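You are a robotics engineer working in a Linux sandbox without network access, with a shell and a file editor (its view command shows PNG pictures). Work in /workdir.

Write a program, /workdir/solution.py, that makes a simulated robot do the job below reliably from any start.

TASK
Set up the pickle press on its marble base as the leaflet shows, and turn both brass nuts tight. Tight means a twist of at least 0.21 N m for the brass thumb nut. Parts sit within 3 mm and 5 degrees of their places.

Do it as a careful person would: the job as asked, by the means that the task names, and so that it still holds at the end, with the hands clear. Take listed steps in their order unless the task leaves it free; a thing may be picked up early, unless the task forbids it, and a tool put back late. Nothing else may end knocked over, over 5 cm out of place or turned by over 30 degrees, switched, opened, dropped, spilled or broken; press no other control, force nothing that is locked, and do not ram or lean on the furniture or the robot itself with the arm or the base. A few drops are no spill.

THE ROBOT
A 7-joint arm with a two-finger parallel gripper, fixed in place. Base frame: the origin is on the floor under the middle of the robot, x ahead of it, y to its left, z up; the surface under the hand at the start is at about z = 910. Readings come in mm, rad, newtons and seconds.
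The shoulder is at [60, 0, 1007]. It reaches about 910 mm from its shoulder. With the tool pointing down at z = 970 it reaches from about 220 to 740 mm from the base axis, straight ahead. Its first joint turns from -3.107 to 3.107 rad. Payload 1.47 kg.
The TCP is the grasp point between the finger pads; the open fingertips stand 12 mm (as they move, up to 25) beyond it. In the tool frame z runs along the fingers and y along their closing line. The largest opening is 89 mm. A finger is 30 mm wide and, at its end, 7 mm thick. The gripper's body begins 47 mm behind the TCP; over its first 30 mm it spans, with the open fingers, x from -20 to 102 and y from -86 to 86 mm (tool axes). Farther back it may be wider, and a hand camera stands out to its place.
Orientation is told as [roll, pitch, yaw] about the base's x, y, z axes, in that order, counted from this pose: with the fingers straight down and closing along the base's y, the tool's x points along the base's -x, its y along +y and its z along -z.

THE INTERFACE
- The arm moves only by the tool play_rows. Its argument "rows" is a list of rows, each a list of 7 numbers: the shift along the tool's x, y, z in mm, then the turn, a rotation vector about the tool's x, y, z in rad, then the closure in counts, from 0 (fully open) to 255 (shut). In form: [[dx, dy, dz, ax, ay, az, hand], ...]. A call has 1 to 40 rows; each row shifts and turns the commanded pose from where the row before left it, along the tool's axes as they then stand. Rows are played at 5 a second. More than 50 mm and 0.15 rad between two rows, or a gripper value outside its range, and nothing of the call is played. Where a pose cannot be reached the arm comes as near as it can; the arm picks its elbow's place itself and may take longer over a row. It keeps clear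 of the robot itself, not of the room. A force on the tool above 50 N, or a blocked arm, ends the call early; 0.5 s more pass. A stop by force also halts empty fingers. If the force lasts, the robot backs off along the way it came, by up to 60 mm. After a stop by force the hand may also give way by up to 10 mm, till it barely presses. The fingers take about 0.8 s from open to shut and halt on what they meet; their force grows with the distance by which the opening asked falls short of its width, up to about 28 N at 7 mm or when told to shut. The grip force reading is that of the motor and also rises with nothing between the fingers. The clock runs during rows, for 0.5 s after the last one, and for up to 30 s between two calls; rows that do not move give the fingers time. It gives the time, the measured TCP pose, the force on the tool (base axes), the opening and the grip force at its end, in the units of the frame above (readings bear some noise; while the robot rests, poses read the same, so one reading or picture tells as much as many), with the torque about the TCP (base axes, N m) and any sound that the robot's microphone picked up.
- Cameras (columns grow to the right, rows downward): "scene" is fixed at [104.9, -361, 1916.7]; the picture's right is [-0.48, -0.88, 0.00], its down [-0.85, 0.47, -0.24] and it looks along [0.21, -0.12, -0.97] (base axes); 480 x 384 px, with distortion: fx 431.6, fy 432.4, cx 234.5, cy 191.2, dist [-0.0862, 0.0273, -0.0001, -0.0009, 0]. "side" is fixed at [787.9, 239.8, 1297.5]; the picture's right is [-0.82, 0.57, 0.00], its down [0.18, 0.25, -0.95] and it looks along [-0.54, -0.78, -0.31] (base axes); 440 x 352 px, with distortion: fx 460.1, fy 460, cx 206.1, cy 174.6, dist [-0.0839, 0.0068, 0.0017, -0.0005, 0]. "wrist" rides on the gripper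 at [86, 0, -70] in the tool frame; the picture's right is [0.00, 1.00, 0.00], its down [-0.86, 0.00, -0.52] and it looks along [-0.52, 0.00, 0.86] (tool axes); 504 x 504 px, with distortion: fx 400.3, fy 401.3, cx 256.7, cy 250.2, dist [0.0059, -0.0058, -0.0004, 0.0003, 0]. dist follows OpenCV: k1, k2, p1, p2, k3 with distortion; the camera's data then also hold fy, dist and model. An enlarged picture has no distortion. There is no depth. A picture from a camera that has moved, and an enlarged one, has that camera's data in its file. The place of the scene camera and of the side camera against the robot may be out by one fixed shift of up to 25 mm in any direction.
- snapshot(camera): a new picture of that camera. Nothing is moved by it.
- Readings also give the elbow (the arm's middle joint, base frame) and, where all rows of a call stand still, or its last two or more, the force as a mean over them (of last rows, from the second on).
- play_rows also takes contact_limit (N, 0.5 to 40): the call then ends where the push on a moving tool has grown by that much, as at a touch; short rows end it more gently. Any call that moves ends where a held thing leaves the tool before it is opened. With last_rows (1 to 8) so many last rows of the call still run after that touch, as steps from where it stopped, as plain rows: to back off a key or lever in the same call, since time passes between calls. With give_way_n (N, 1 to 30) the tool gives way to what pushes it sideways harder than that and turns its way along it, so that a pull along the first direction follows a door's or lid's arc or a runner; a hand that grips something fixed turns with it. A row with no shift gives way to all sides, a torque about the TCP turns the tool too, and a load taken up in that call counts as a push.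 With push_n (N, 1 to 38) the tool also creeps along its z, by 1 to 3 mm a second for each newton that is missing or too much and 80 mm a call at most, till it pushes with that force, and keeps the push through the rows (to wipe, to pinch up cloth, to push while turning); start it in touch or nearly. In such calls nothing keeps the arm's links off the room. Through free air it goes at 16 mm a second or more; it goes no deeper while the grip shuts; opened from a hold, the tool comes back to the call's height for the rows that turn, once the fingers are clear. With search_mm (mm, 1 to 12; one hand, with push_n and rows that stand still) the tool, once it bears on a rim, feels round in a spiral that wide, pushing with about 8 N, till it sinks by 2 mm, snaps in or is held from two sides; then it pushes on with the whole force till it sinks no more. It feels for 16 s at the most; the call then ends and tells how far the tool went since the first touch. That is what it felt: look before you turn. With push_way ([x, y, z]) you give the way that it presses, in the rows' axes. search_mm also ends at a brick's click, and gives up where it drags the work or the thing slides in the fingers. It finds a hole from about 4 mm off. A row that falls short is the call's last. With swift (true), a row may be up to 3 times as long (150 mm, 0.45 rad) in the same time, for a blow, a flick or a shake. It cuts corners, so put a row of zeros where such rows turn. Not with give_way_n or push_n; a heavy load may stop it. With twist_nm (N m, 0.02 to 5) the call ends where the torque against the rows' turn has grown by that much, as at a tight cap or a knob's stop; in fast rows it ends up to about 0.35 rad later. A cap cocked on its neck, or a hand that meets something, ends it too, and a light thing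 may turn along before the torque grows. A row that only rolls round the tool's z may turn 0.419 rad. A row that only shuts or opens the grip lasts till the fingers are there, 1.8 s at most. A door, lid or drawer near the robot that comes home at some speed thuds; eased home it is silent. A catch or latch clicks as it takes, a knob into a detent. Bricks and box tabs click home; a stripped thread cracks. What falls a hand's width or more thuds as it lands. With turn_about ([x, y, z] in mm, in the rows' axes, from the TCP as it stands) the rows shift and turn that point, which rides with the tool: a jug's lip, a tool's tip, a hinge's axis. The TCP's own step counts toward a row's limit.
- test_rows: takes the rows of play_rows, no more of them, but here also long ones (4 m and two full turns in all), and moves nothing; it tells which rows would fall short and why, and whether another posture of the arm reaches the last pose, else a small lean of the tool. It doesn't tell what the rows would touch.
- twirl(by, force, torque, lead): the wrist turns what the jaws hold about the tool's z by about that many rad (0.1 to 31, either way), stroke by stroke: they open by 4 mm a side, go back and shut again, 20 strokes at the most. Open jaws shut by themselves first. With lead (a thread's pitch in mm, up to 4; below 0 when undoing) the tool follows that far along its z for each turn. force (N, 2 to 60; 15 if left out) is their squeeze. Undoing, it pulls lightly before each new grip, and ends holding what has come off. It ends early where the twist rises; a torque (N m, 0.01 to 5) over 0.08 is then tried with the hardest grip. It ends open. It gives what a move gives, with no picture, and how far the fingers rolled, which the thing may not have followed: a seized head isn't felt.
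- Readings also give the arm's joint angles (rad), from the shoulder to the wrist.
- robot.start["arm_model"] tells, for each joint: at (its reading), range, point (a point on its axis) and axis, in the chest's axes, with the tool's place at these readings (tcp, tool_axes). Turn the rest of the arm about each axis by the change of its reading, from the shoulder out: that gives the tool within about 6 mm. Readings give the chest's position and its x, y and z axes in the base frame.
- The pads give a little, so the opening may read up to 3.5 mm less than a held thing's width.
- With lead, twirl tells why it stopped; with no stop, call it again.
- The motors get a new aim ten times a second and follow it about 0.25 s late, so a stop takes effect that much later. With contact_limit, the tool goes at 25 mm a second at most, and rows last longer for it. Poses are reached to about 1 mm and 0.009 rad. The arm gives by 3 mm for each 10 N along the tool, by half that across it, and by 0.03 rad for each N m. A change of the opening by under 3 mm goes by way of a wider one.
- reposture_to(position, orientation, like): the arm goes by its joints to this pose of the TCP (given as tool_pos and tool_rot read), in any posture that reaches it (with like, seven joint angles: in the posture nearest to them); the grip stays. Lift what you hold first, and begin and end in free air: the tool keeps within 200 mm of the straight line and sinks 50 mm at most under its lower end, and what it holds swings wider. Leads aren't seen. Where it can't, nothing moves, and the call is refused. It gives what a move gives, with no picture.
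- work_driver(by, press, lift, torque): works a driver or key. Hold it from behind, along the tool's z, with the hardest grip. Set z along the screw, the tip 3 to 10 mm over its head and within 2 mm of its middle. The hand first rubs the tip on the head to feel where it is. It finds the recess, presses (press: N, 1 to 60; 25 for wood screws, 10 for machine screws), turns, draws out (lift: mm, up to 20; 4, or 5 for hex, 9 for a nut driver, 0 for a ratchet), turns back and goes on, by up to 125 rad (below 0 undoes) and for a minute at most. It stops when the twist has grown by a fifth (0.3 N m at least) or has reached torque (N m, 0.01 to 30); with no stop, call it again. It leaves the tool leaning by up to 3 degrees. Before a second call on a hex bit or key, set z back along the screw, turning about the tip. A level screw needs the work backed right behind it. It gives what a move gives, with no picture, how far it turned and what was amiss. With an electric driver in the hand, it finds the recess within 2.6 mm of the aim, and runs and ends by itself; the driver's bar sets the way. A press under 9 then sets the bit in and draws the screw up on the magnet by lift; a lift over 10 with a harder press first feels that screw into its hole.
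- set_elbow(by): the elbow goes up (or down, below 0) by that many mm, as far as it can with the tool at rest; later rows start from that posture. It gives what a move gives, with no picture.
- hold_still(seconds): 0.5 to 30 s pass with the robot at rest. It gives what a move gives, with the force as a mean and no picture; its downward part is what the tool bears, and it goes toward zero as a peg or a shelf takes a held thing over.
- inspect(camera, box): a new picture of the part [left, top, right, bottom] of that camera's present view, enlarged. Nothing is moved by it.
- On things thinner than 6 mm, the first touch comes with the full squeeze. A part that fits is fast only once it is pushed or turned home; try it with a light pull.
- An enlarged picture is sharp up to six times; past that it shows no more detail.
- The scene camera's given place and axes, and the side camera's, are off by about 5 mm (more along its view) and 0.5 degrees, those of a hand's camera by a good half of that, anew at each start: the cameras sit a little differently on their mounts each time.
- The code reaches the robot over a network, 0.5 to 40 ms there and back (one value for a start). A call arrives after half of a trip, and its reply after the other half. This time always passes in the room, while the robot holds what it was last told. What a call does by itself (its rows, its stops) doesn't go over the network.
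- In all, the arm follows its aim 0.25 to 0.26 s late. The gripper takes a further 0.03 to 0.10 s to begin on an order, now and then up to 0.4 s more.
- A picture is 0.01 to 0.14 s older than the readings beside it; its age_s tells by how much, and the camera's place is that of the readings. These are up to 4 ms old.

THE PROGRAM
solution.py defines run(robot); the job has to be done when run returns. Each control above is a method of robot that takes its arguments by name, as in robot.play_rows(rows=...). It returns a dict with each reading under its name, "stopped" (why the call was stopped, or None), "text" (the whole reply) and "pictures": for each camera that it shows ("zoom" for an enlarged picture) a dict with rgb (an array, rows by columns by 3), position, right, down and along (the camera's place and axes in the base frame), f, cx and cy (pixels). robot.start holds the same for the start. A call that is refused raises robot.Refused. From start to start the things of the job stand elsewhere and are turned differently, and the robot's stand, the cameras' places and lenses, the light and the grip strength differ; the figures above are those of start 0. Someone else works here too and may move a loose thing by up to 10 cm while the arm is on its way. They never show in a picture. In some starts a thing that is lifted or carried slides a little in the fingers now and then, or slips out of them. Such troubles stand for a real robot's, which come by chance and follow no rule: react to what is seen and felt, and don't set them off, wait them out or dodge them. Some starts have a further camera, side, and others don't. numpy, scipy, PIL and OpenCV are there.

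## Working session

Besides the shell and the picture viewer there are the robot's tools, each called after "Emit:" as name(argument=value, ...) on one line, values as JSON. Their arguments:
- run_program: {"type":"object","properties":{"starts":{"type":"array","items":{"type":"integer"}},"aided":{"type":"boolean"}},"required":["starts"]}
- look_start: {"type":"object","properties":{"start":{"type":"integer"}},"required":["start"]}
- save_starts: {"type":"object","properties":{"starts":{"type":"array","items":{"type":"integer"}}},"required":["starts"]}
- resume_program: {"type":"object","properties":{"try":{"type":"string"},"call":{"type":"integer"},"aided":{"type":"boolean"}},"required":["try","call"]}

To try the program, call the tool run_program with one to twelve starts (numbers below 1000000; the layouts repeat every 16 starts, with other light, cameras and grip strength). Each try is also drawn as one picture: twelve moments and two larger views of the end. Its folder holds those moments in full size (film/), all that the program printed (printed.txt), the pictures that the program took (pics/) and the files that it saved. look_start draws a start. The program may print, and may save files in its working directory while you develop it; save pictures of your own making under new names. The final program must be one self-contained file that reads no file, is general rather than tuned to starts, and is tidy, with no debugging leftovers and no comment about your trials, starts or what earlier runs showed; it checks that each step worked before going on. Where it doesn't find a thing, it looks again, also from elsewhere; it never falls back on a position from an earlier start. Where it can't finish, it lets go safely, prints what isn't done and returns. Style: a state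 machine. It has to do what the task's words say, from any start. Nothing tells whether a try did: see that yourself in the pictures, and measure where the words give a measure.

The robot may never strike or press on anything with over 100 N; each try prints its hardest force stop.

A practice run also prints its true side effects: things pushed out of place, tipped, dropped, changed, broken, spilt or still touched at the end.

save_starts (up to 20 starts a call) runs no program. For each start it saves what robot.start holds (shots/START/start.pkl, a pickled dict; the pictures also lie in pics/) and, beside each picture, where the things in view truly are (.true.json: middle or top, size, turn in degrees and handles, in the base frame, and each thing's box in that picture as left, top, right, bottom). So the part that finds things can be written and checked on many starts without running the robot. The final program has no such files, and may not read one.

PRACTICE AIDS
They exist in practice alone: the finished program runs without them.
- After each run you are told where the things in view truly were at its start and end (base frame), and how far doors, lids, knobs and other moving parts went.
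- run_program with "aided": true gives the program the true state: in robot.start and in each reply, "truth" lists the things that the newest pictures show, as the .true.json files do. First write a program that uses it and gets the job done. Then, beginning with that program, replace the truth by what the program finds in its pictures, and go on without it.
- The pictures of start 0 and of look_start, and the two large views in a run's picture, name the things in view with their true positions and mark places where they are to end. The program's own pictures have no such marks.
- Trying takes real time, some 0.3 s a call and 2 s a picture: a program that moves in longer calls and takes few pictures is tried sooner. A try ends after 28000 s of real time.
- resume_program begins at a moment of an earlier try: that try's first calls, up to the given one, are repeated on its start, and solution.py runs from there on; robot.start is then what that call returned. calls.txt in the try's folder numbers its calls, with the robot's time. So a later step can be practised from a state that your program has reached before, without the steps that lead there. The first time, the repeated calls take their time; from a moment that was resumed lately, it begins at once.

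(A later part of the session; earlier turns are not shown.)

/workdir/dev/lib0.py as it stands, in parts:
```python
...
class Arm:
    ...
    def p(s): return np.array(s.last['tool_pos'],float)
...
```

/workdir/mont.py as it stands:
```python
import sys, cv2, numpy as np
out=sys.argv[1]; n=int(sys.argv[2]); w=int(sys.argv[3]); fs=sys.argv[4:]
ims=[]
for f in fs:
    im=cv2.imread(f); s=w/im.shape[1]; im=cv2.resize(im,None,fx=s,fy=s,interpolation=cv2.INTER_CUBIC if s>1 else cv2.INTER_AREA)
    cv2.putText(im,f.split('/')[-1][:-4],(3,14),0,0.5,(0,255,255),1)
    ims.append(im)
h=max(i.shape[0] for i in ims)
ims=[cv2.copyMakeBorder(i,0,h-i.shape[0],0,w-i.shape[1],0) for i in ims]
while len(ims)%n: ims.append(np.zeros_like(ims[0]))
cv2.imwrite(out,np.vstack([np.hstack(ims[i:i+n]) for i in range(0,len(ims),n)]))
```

View /workdir/pics/z007.png

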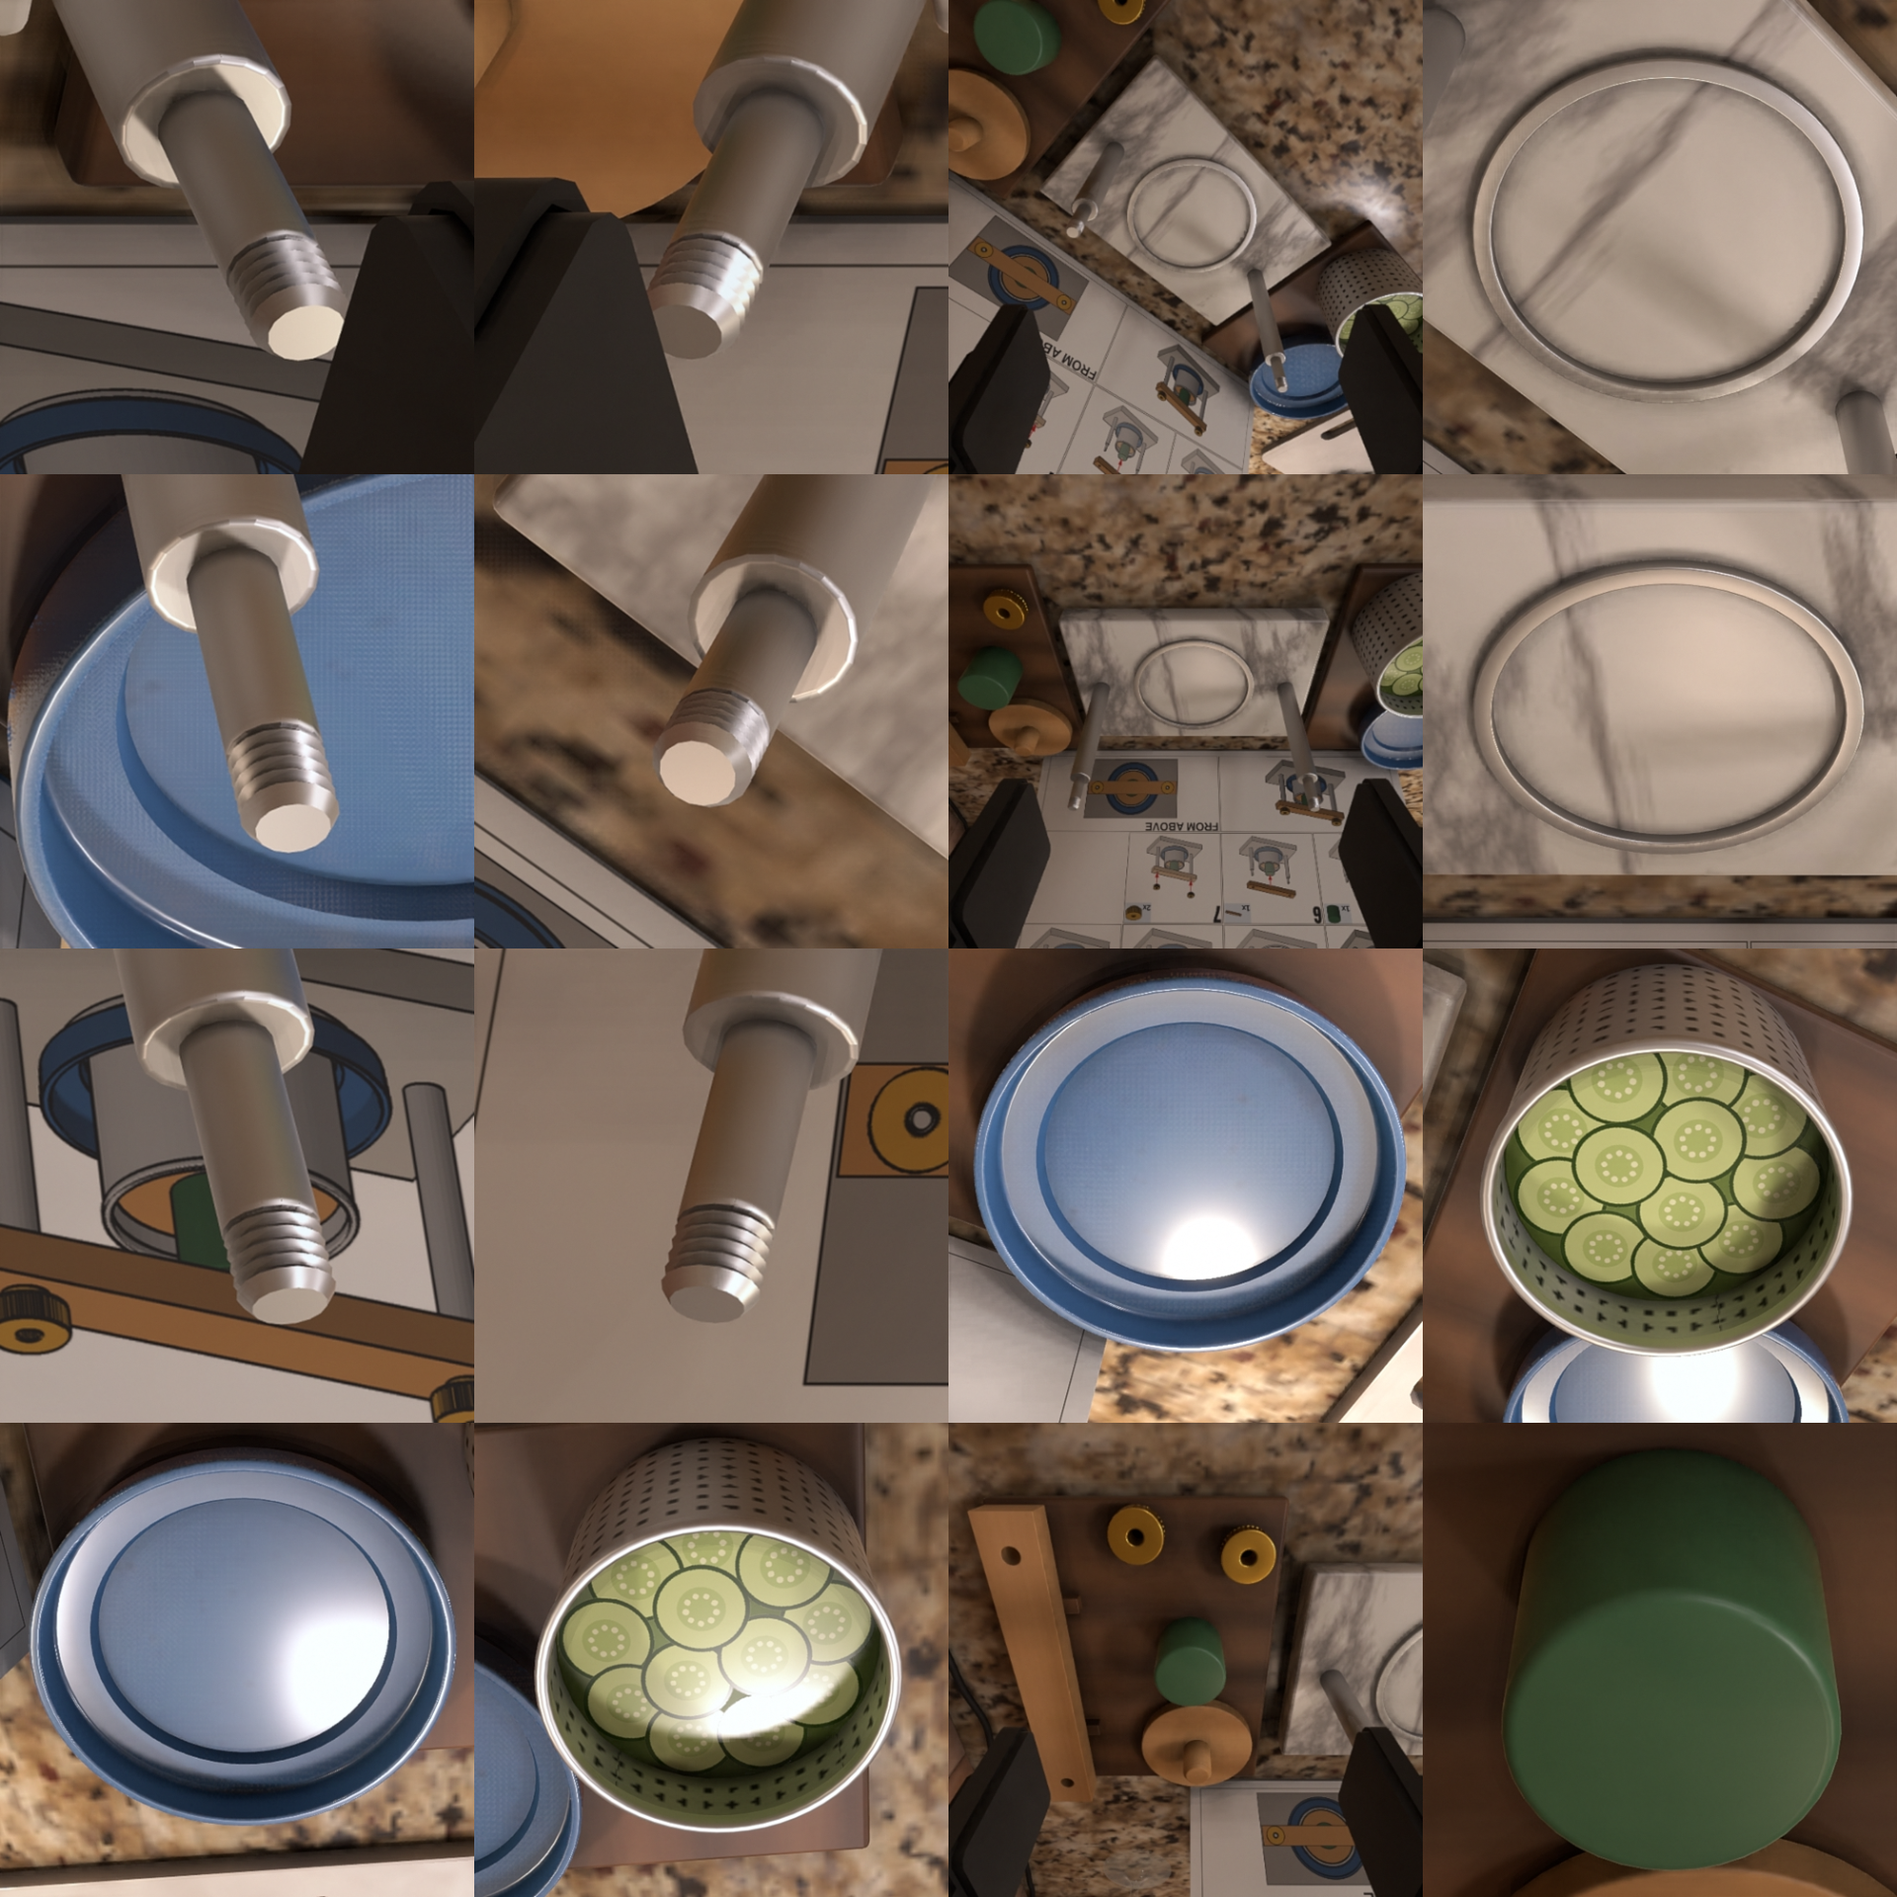

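```bash
cd /workdir && cat > dev/t1.py <<'E'
import sys; sys.path.insert(0,'dev')
from vis0 import *
import json
def feat(rgb):
    l=np.log(cv2.GaussianBlur(rgb.astype('f4'),(0,0),0.8)+4)
    return np.stack([l[...,0]-l[...,1],l[...,2]-l[...,1],l[...,1]],-1)
for s in range(16):
    d=pickle.load(open(f'shots/{s}/start.pkl','rb')); c=d['pictures']['scene']
    T=c['position']+c['along']*(910-c['position'][2])/c['along'][2]
    th={t['name']:t for t in json.load(open(f'shots/{s}/pics/000_scene.true.json'))['things']}
    B=np.array(th['press base']['centre']); az=lambda p:np.degrees(np.arctan2(p[1],p[0]-60))
    out=f'{s} aim {T[:2].round()} base {B[:2]} daz {az(T)-az(B):.0f} r {np.hypot(T[0]-60,T[1]):.0f} '
    for cam in ('scene','wrist'):
        f=feat(d['pictures'][cam]['rgb']); l=f[...,2]
        v=cv2.GaussianBlur(np.abs(l-cv2.GaussianBlur(l,(0,0),3)),(0,0),6)
        m=v>np.percentile(v,60)
        out+=cam+str(np.median(f[m],0).round(2))
    print(out)
E
python dev/t1.py; python mont.py pics/m_w.png 4 400 $(for i in 0 1 2 5 6 7 9 11 12 13 14 15; do echo shots/$i/pics/000_wrist.png; done)
```

```text
0 aim [ 324. -481.] base [ 389. -502.] daz -4 r 549 scene[ 0.29 -0.29  4.48]wrist[ 0.26 -0.29  4.47]
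1 aim [ 360. -416.] base [ 389. -502.] daz 3 r 513 scene[ 0.31 -0.24  4.44]wrist[ 0.34 -0.26  4.65]
2 aim [ 327. -446.] base [ 354. -423.] daz -4 r 520 scene[ 0.2  -0.25  4.31]wrist[ 0.24 -0.26  4.38]
3 aim [ 371. -478.] base [ 389. -502.] daz -0 r 571 scene[ 0.33 -0.31  4.3 ]wrist[ 0.19 -0.23  4.29]
4 aim [ 249. -435.] base [ 389. -502.] daz -10 r 474 scene[ 0.31 -0.25  4.39]wrist[ 0.31 -0.26  4.41]
5 aim [ 319. -313.] base [ 389. -431.] daz 2 r 406 scene[ 0.28 -0.25  4.51]wrist[ 0.3  -0.26  4.59]
6 aim [431. 302.] base [473. 357.] daz -2 r 479 scene[ 0.27 -0.27  4.44]wrist[ 0.28 -0.32  4.54]
7 aim [ 321. -376.] base [ 341. -396.] daz -1 r 458 scene[ 0.27 -0.28  4.23]wrist[ 0.31 -0.31  4.31]
8 aim [ 384. -490.] base [ 389. -502.] daz 0 r 588 scene[ 0.29 -0.28  4.12]wrist[ 0.29 -0.28  4.28]
9 aim [ 317. -350.] base [ 328. -391.] daz 2 r 434 scene[ 0.28 -0.29  4.33]wrist[ 0.24 -0.25  4.43]
10 aim [ 350. -452.] base [ 389. -431.] daz -5 r 537 scene[ 0.29 -0.27  4.6 ]wrist[ 0.24 -0.26  4.69]
11 aim [ 239. -391.] base [ 318. -502.] daz -3 r 430 scene[ 0.26 -0.28  4.44]wrist[ 0.27 -0.27  4.44]
12 aim [472. -37.] base [530. -30.] daz -2 r 413 scene[ 0.29 -0.28  4.4 ]wrist[ 0.35 -0.31  4.36]
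13 aim [ 203. -469.] base [ 232. -494.] daz -2 r 491 scene[ 0.23 -0.22  4.43]wrist[ 0.23 -0.21  4.42]
14 aim [ 382. -467.] base [ 340. -449.] daz 3 r 568 scene[ 0.26 -0.25  4.37]wrist[ 0.28 -0.26  4.5 ]
15 aim [428. -34.] base [530. -30.] daz -2 r 369 scene[ 0.2  -0.2   4.33]wrist[ 0.31 -0.27  4.31]
```

View /workdir/pics/m_w.png

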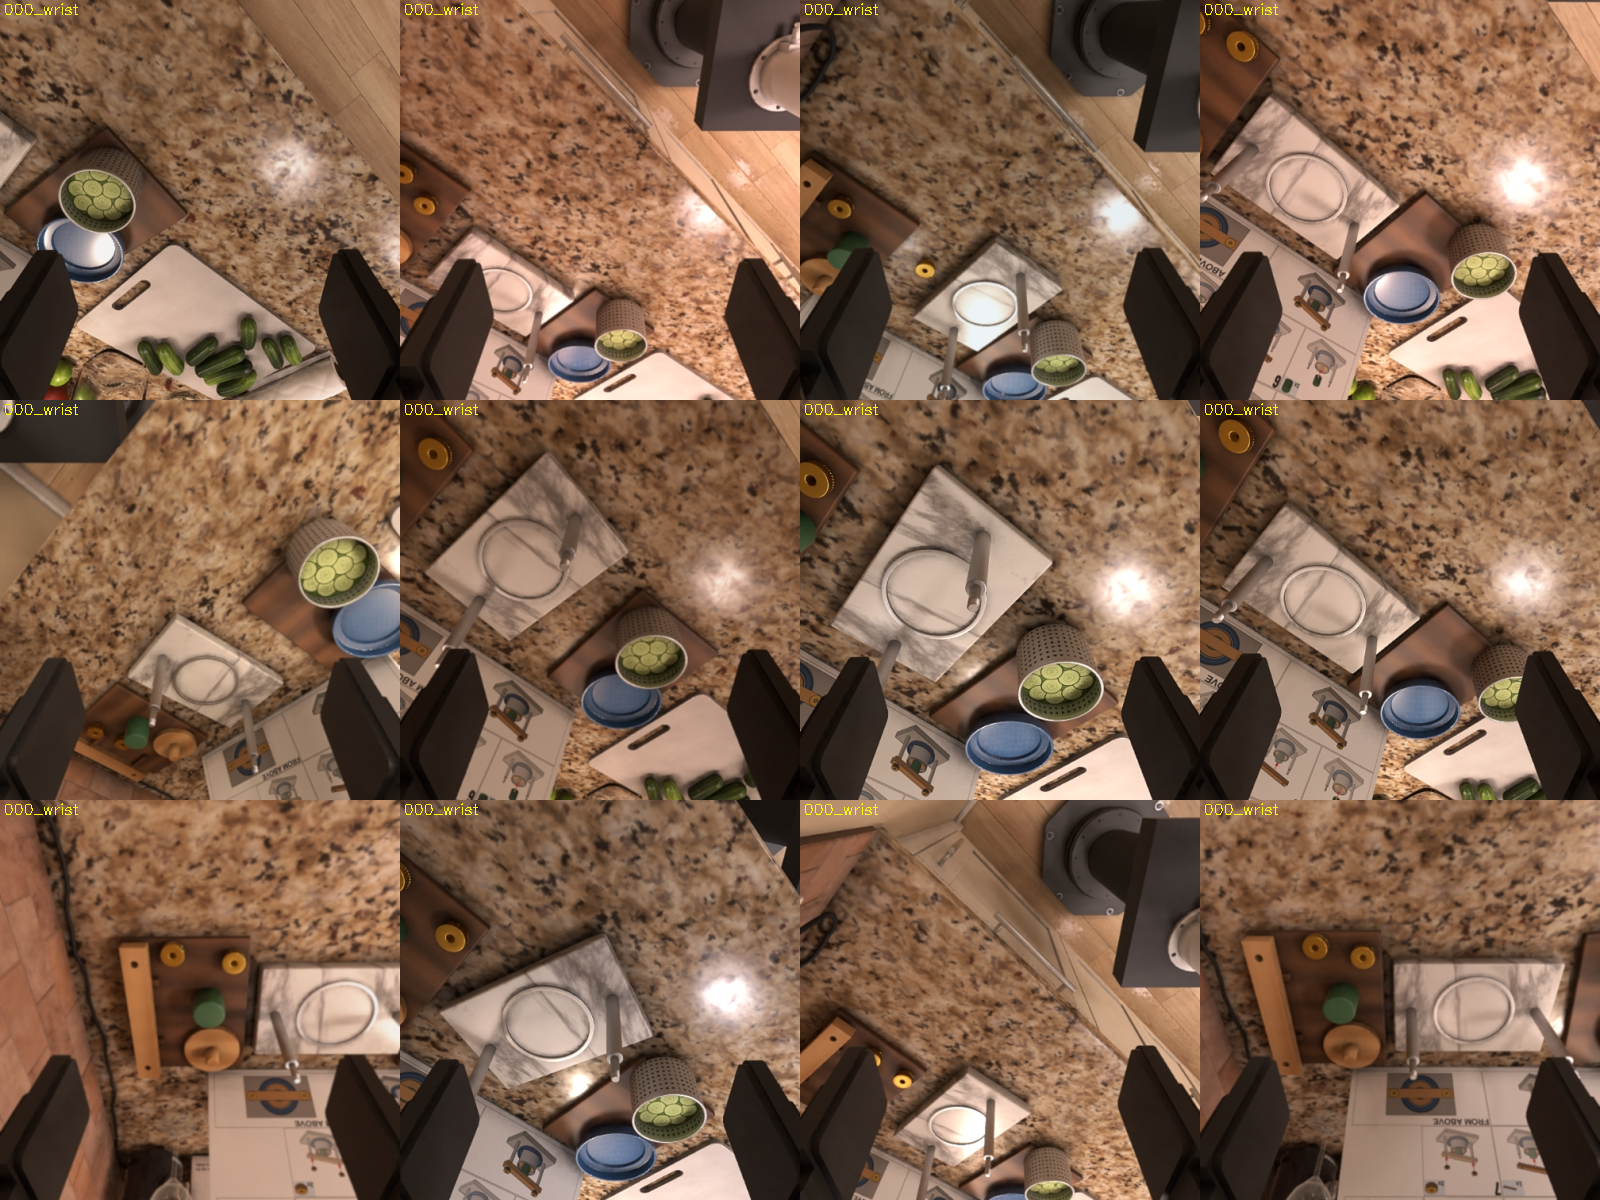

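```bash
cd /workdir && python - <<'E'
import pickle,cv2,numpy as np
L=pickle.load(open('runs/007_start3/log.pkl','rb'))
M=pickle.load(open('runs/013_start3/log.pkl','rb')); print([(i,l['tag'],l['cam']) for i,l in enumerate(M)])
N=pickle.load(open('runs/015_start3/log.pkl','rb')); print([(i,l['tag'],l['cam']) for i,l in enumerate(N)])
K=pickle.load(open('runs/012_start3/log.pkl','rb')); print([(i,l['tag'],l['cam']) for i,l in enumerate(K)])
g=lambda L,t:[l for l in L if l['tag']==t][0]
S=[L[24],L[25],L[26],L[37],g(M,'driph'),g(M,'basketh'),g(M,'plateh'),g(M,'blockh'),g(M,'blocke'),g(K,'barh'),g(M,'barl'),N[0],N[1],N[2],N[4],g(M,'platee')]
ims=[cv2.resize(l['pic']['rgb'][:,:,::-1],(420,420)) for l in S]
cv2.imwrite('pics/z2.png',np.vstack([np.hstack(ims[i:i+4]) for i in range(0,len(ims),4)]))
E
```

```text
[(0, 'driph', 'wrist'), (1, 'dripe', 'wrist'), (2, 'basketh', 'wrist'), (3, 'baskete', 'wrist'), (4, 'platel', 'wrist'), (5, 'plateh', 'wrist'), (6, '', 'side'), (7, 'platee', 'wrist'), (8, 'blockl', 'wrist'), (9, 'blockh', 'wrist'), (10, '', 'side'), (11, 'blocke', 'wrist'), (12, 'bara', 'wrist'), (13, 'barl', 'wrist'), (14, 'barh', 'wrist'), (15, 'bard', 'wrist'), (16, '', 'side'), (17, '', 'side'), (18, 'nuts', 'wrist')]
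[(0, 'nutheld', 'wrist'), (1, 'nutover', 'wrist'), (2, 'nuton', 'wrist'), (3, 'tw', 'wrist'), (4, 'tw', 'wrist'), (5, 'nutheld', 'wrist'), (6, 'nutover', 'wrist'), (7, 'nuton', 'wrist'), (8, 'tw', 'wrist'), (9, 'tw', 'wrist'), (10, 'tw', 'wrist')]
[(0, 'driph', 'wrist'), (1, 'dripe', 'wrist'), (2, 'basketh', 'wrist'), (3, 'baskete', 'wrist'), (4, 'platea', 'wrist'), (5, 'platel', 'wrist'), (6, 'plateh', 'wrist'), (7, '', 'side'), (8, 'platee', 'wrist'), (9, 'blocka', 'wrist'), (10, 'blockl', 'wrist'), (11, 'blockh', 'wrist'), (12, '', 'side'), (13, 'blocke', 'wrist'), (14, 'bara', 'wrist'), (15, 'barl', 'wrist'), (16, 'barh', 'wrist'), (17, '', 'side'), (18, 'bard', 'wrist'), (19, '', 'side'), (20, '', 'side')]
```

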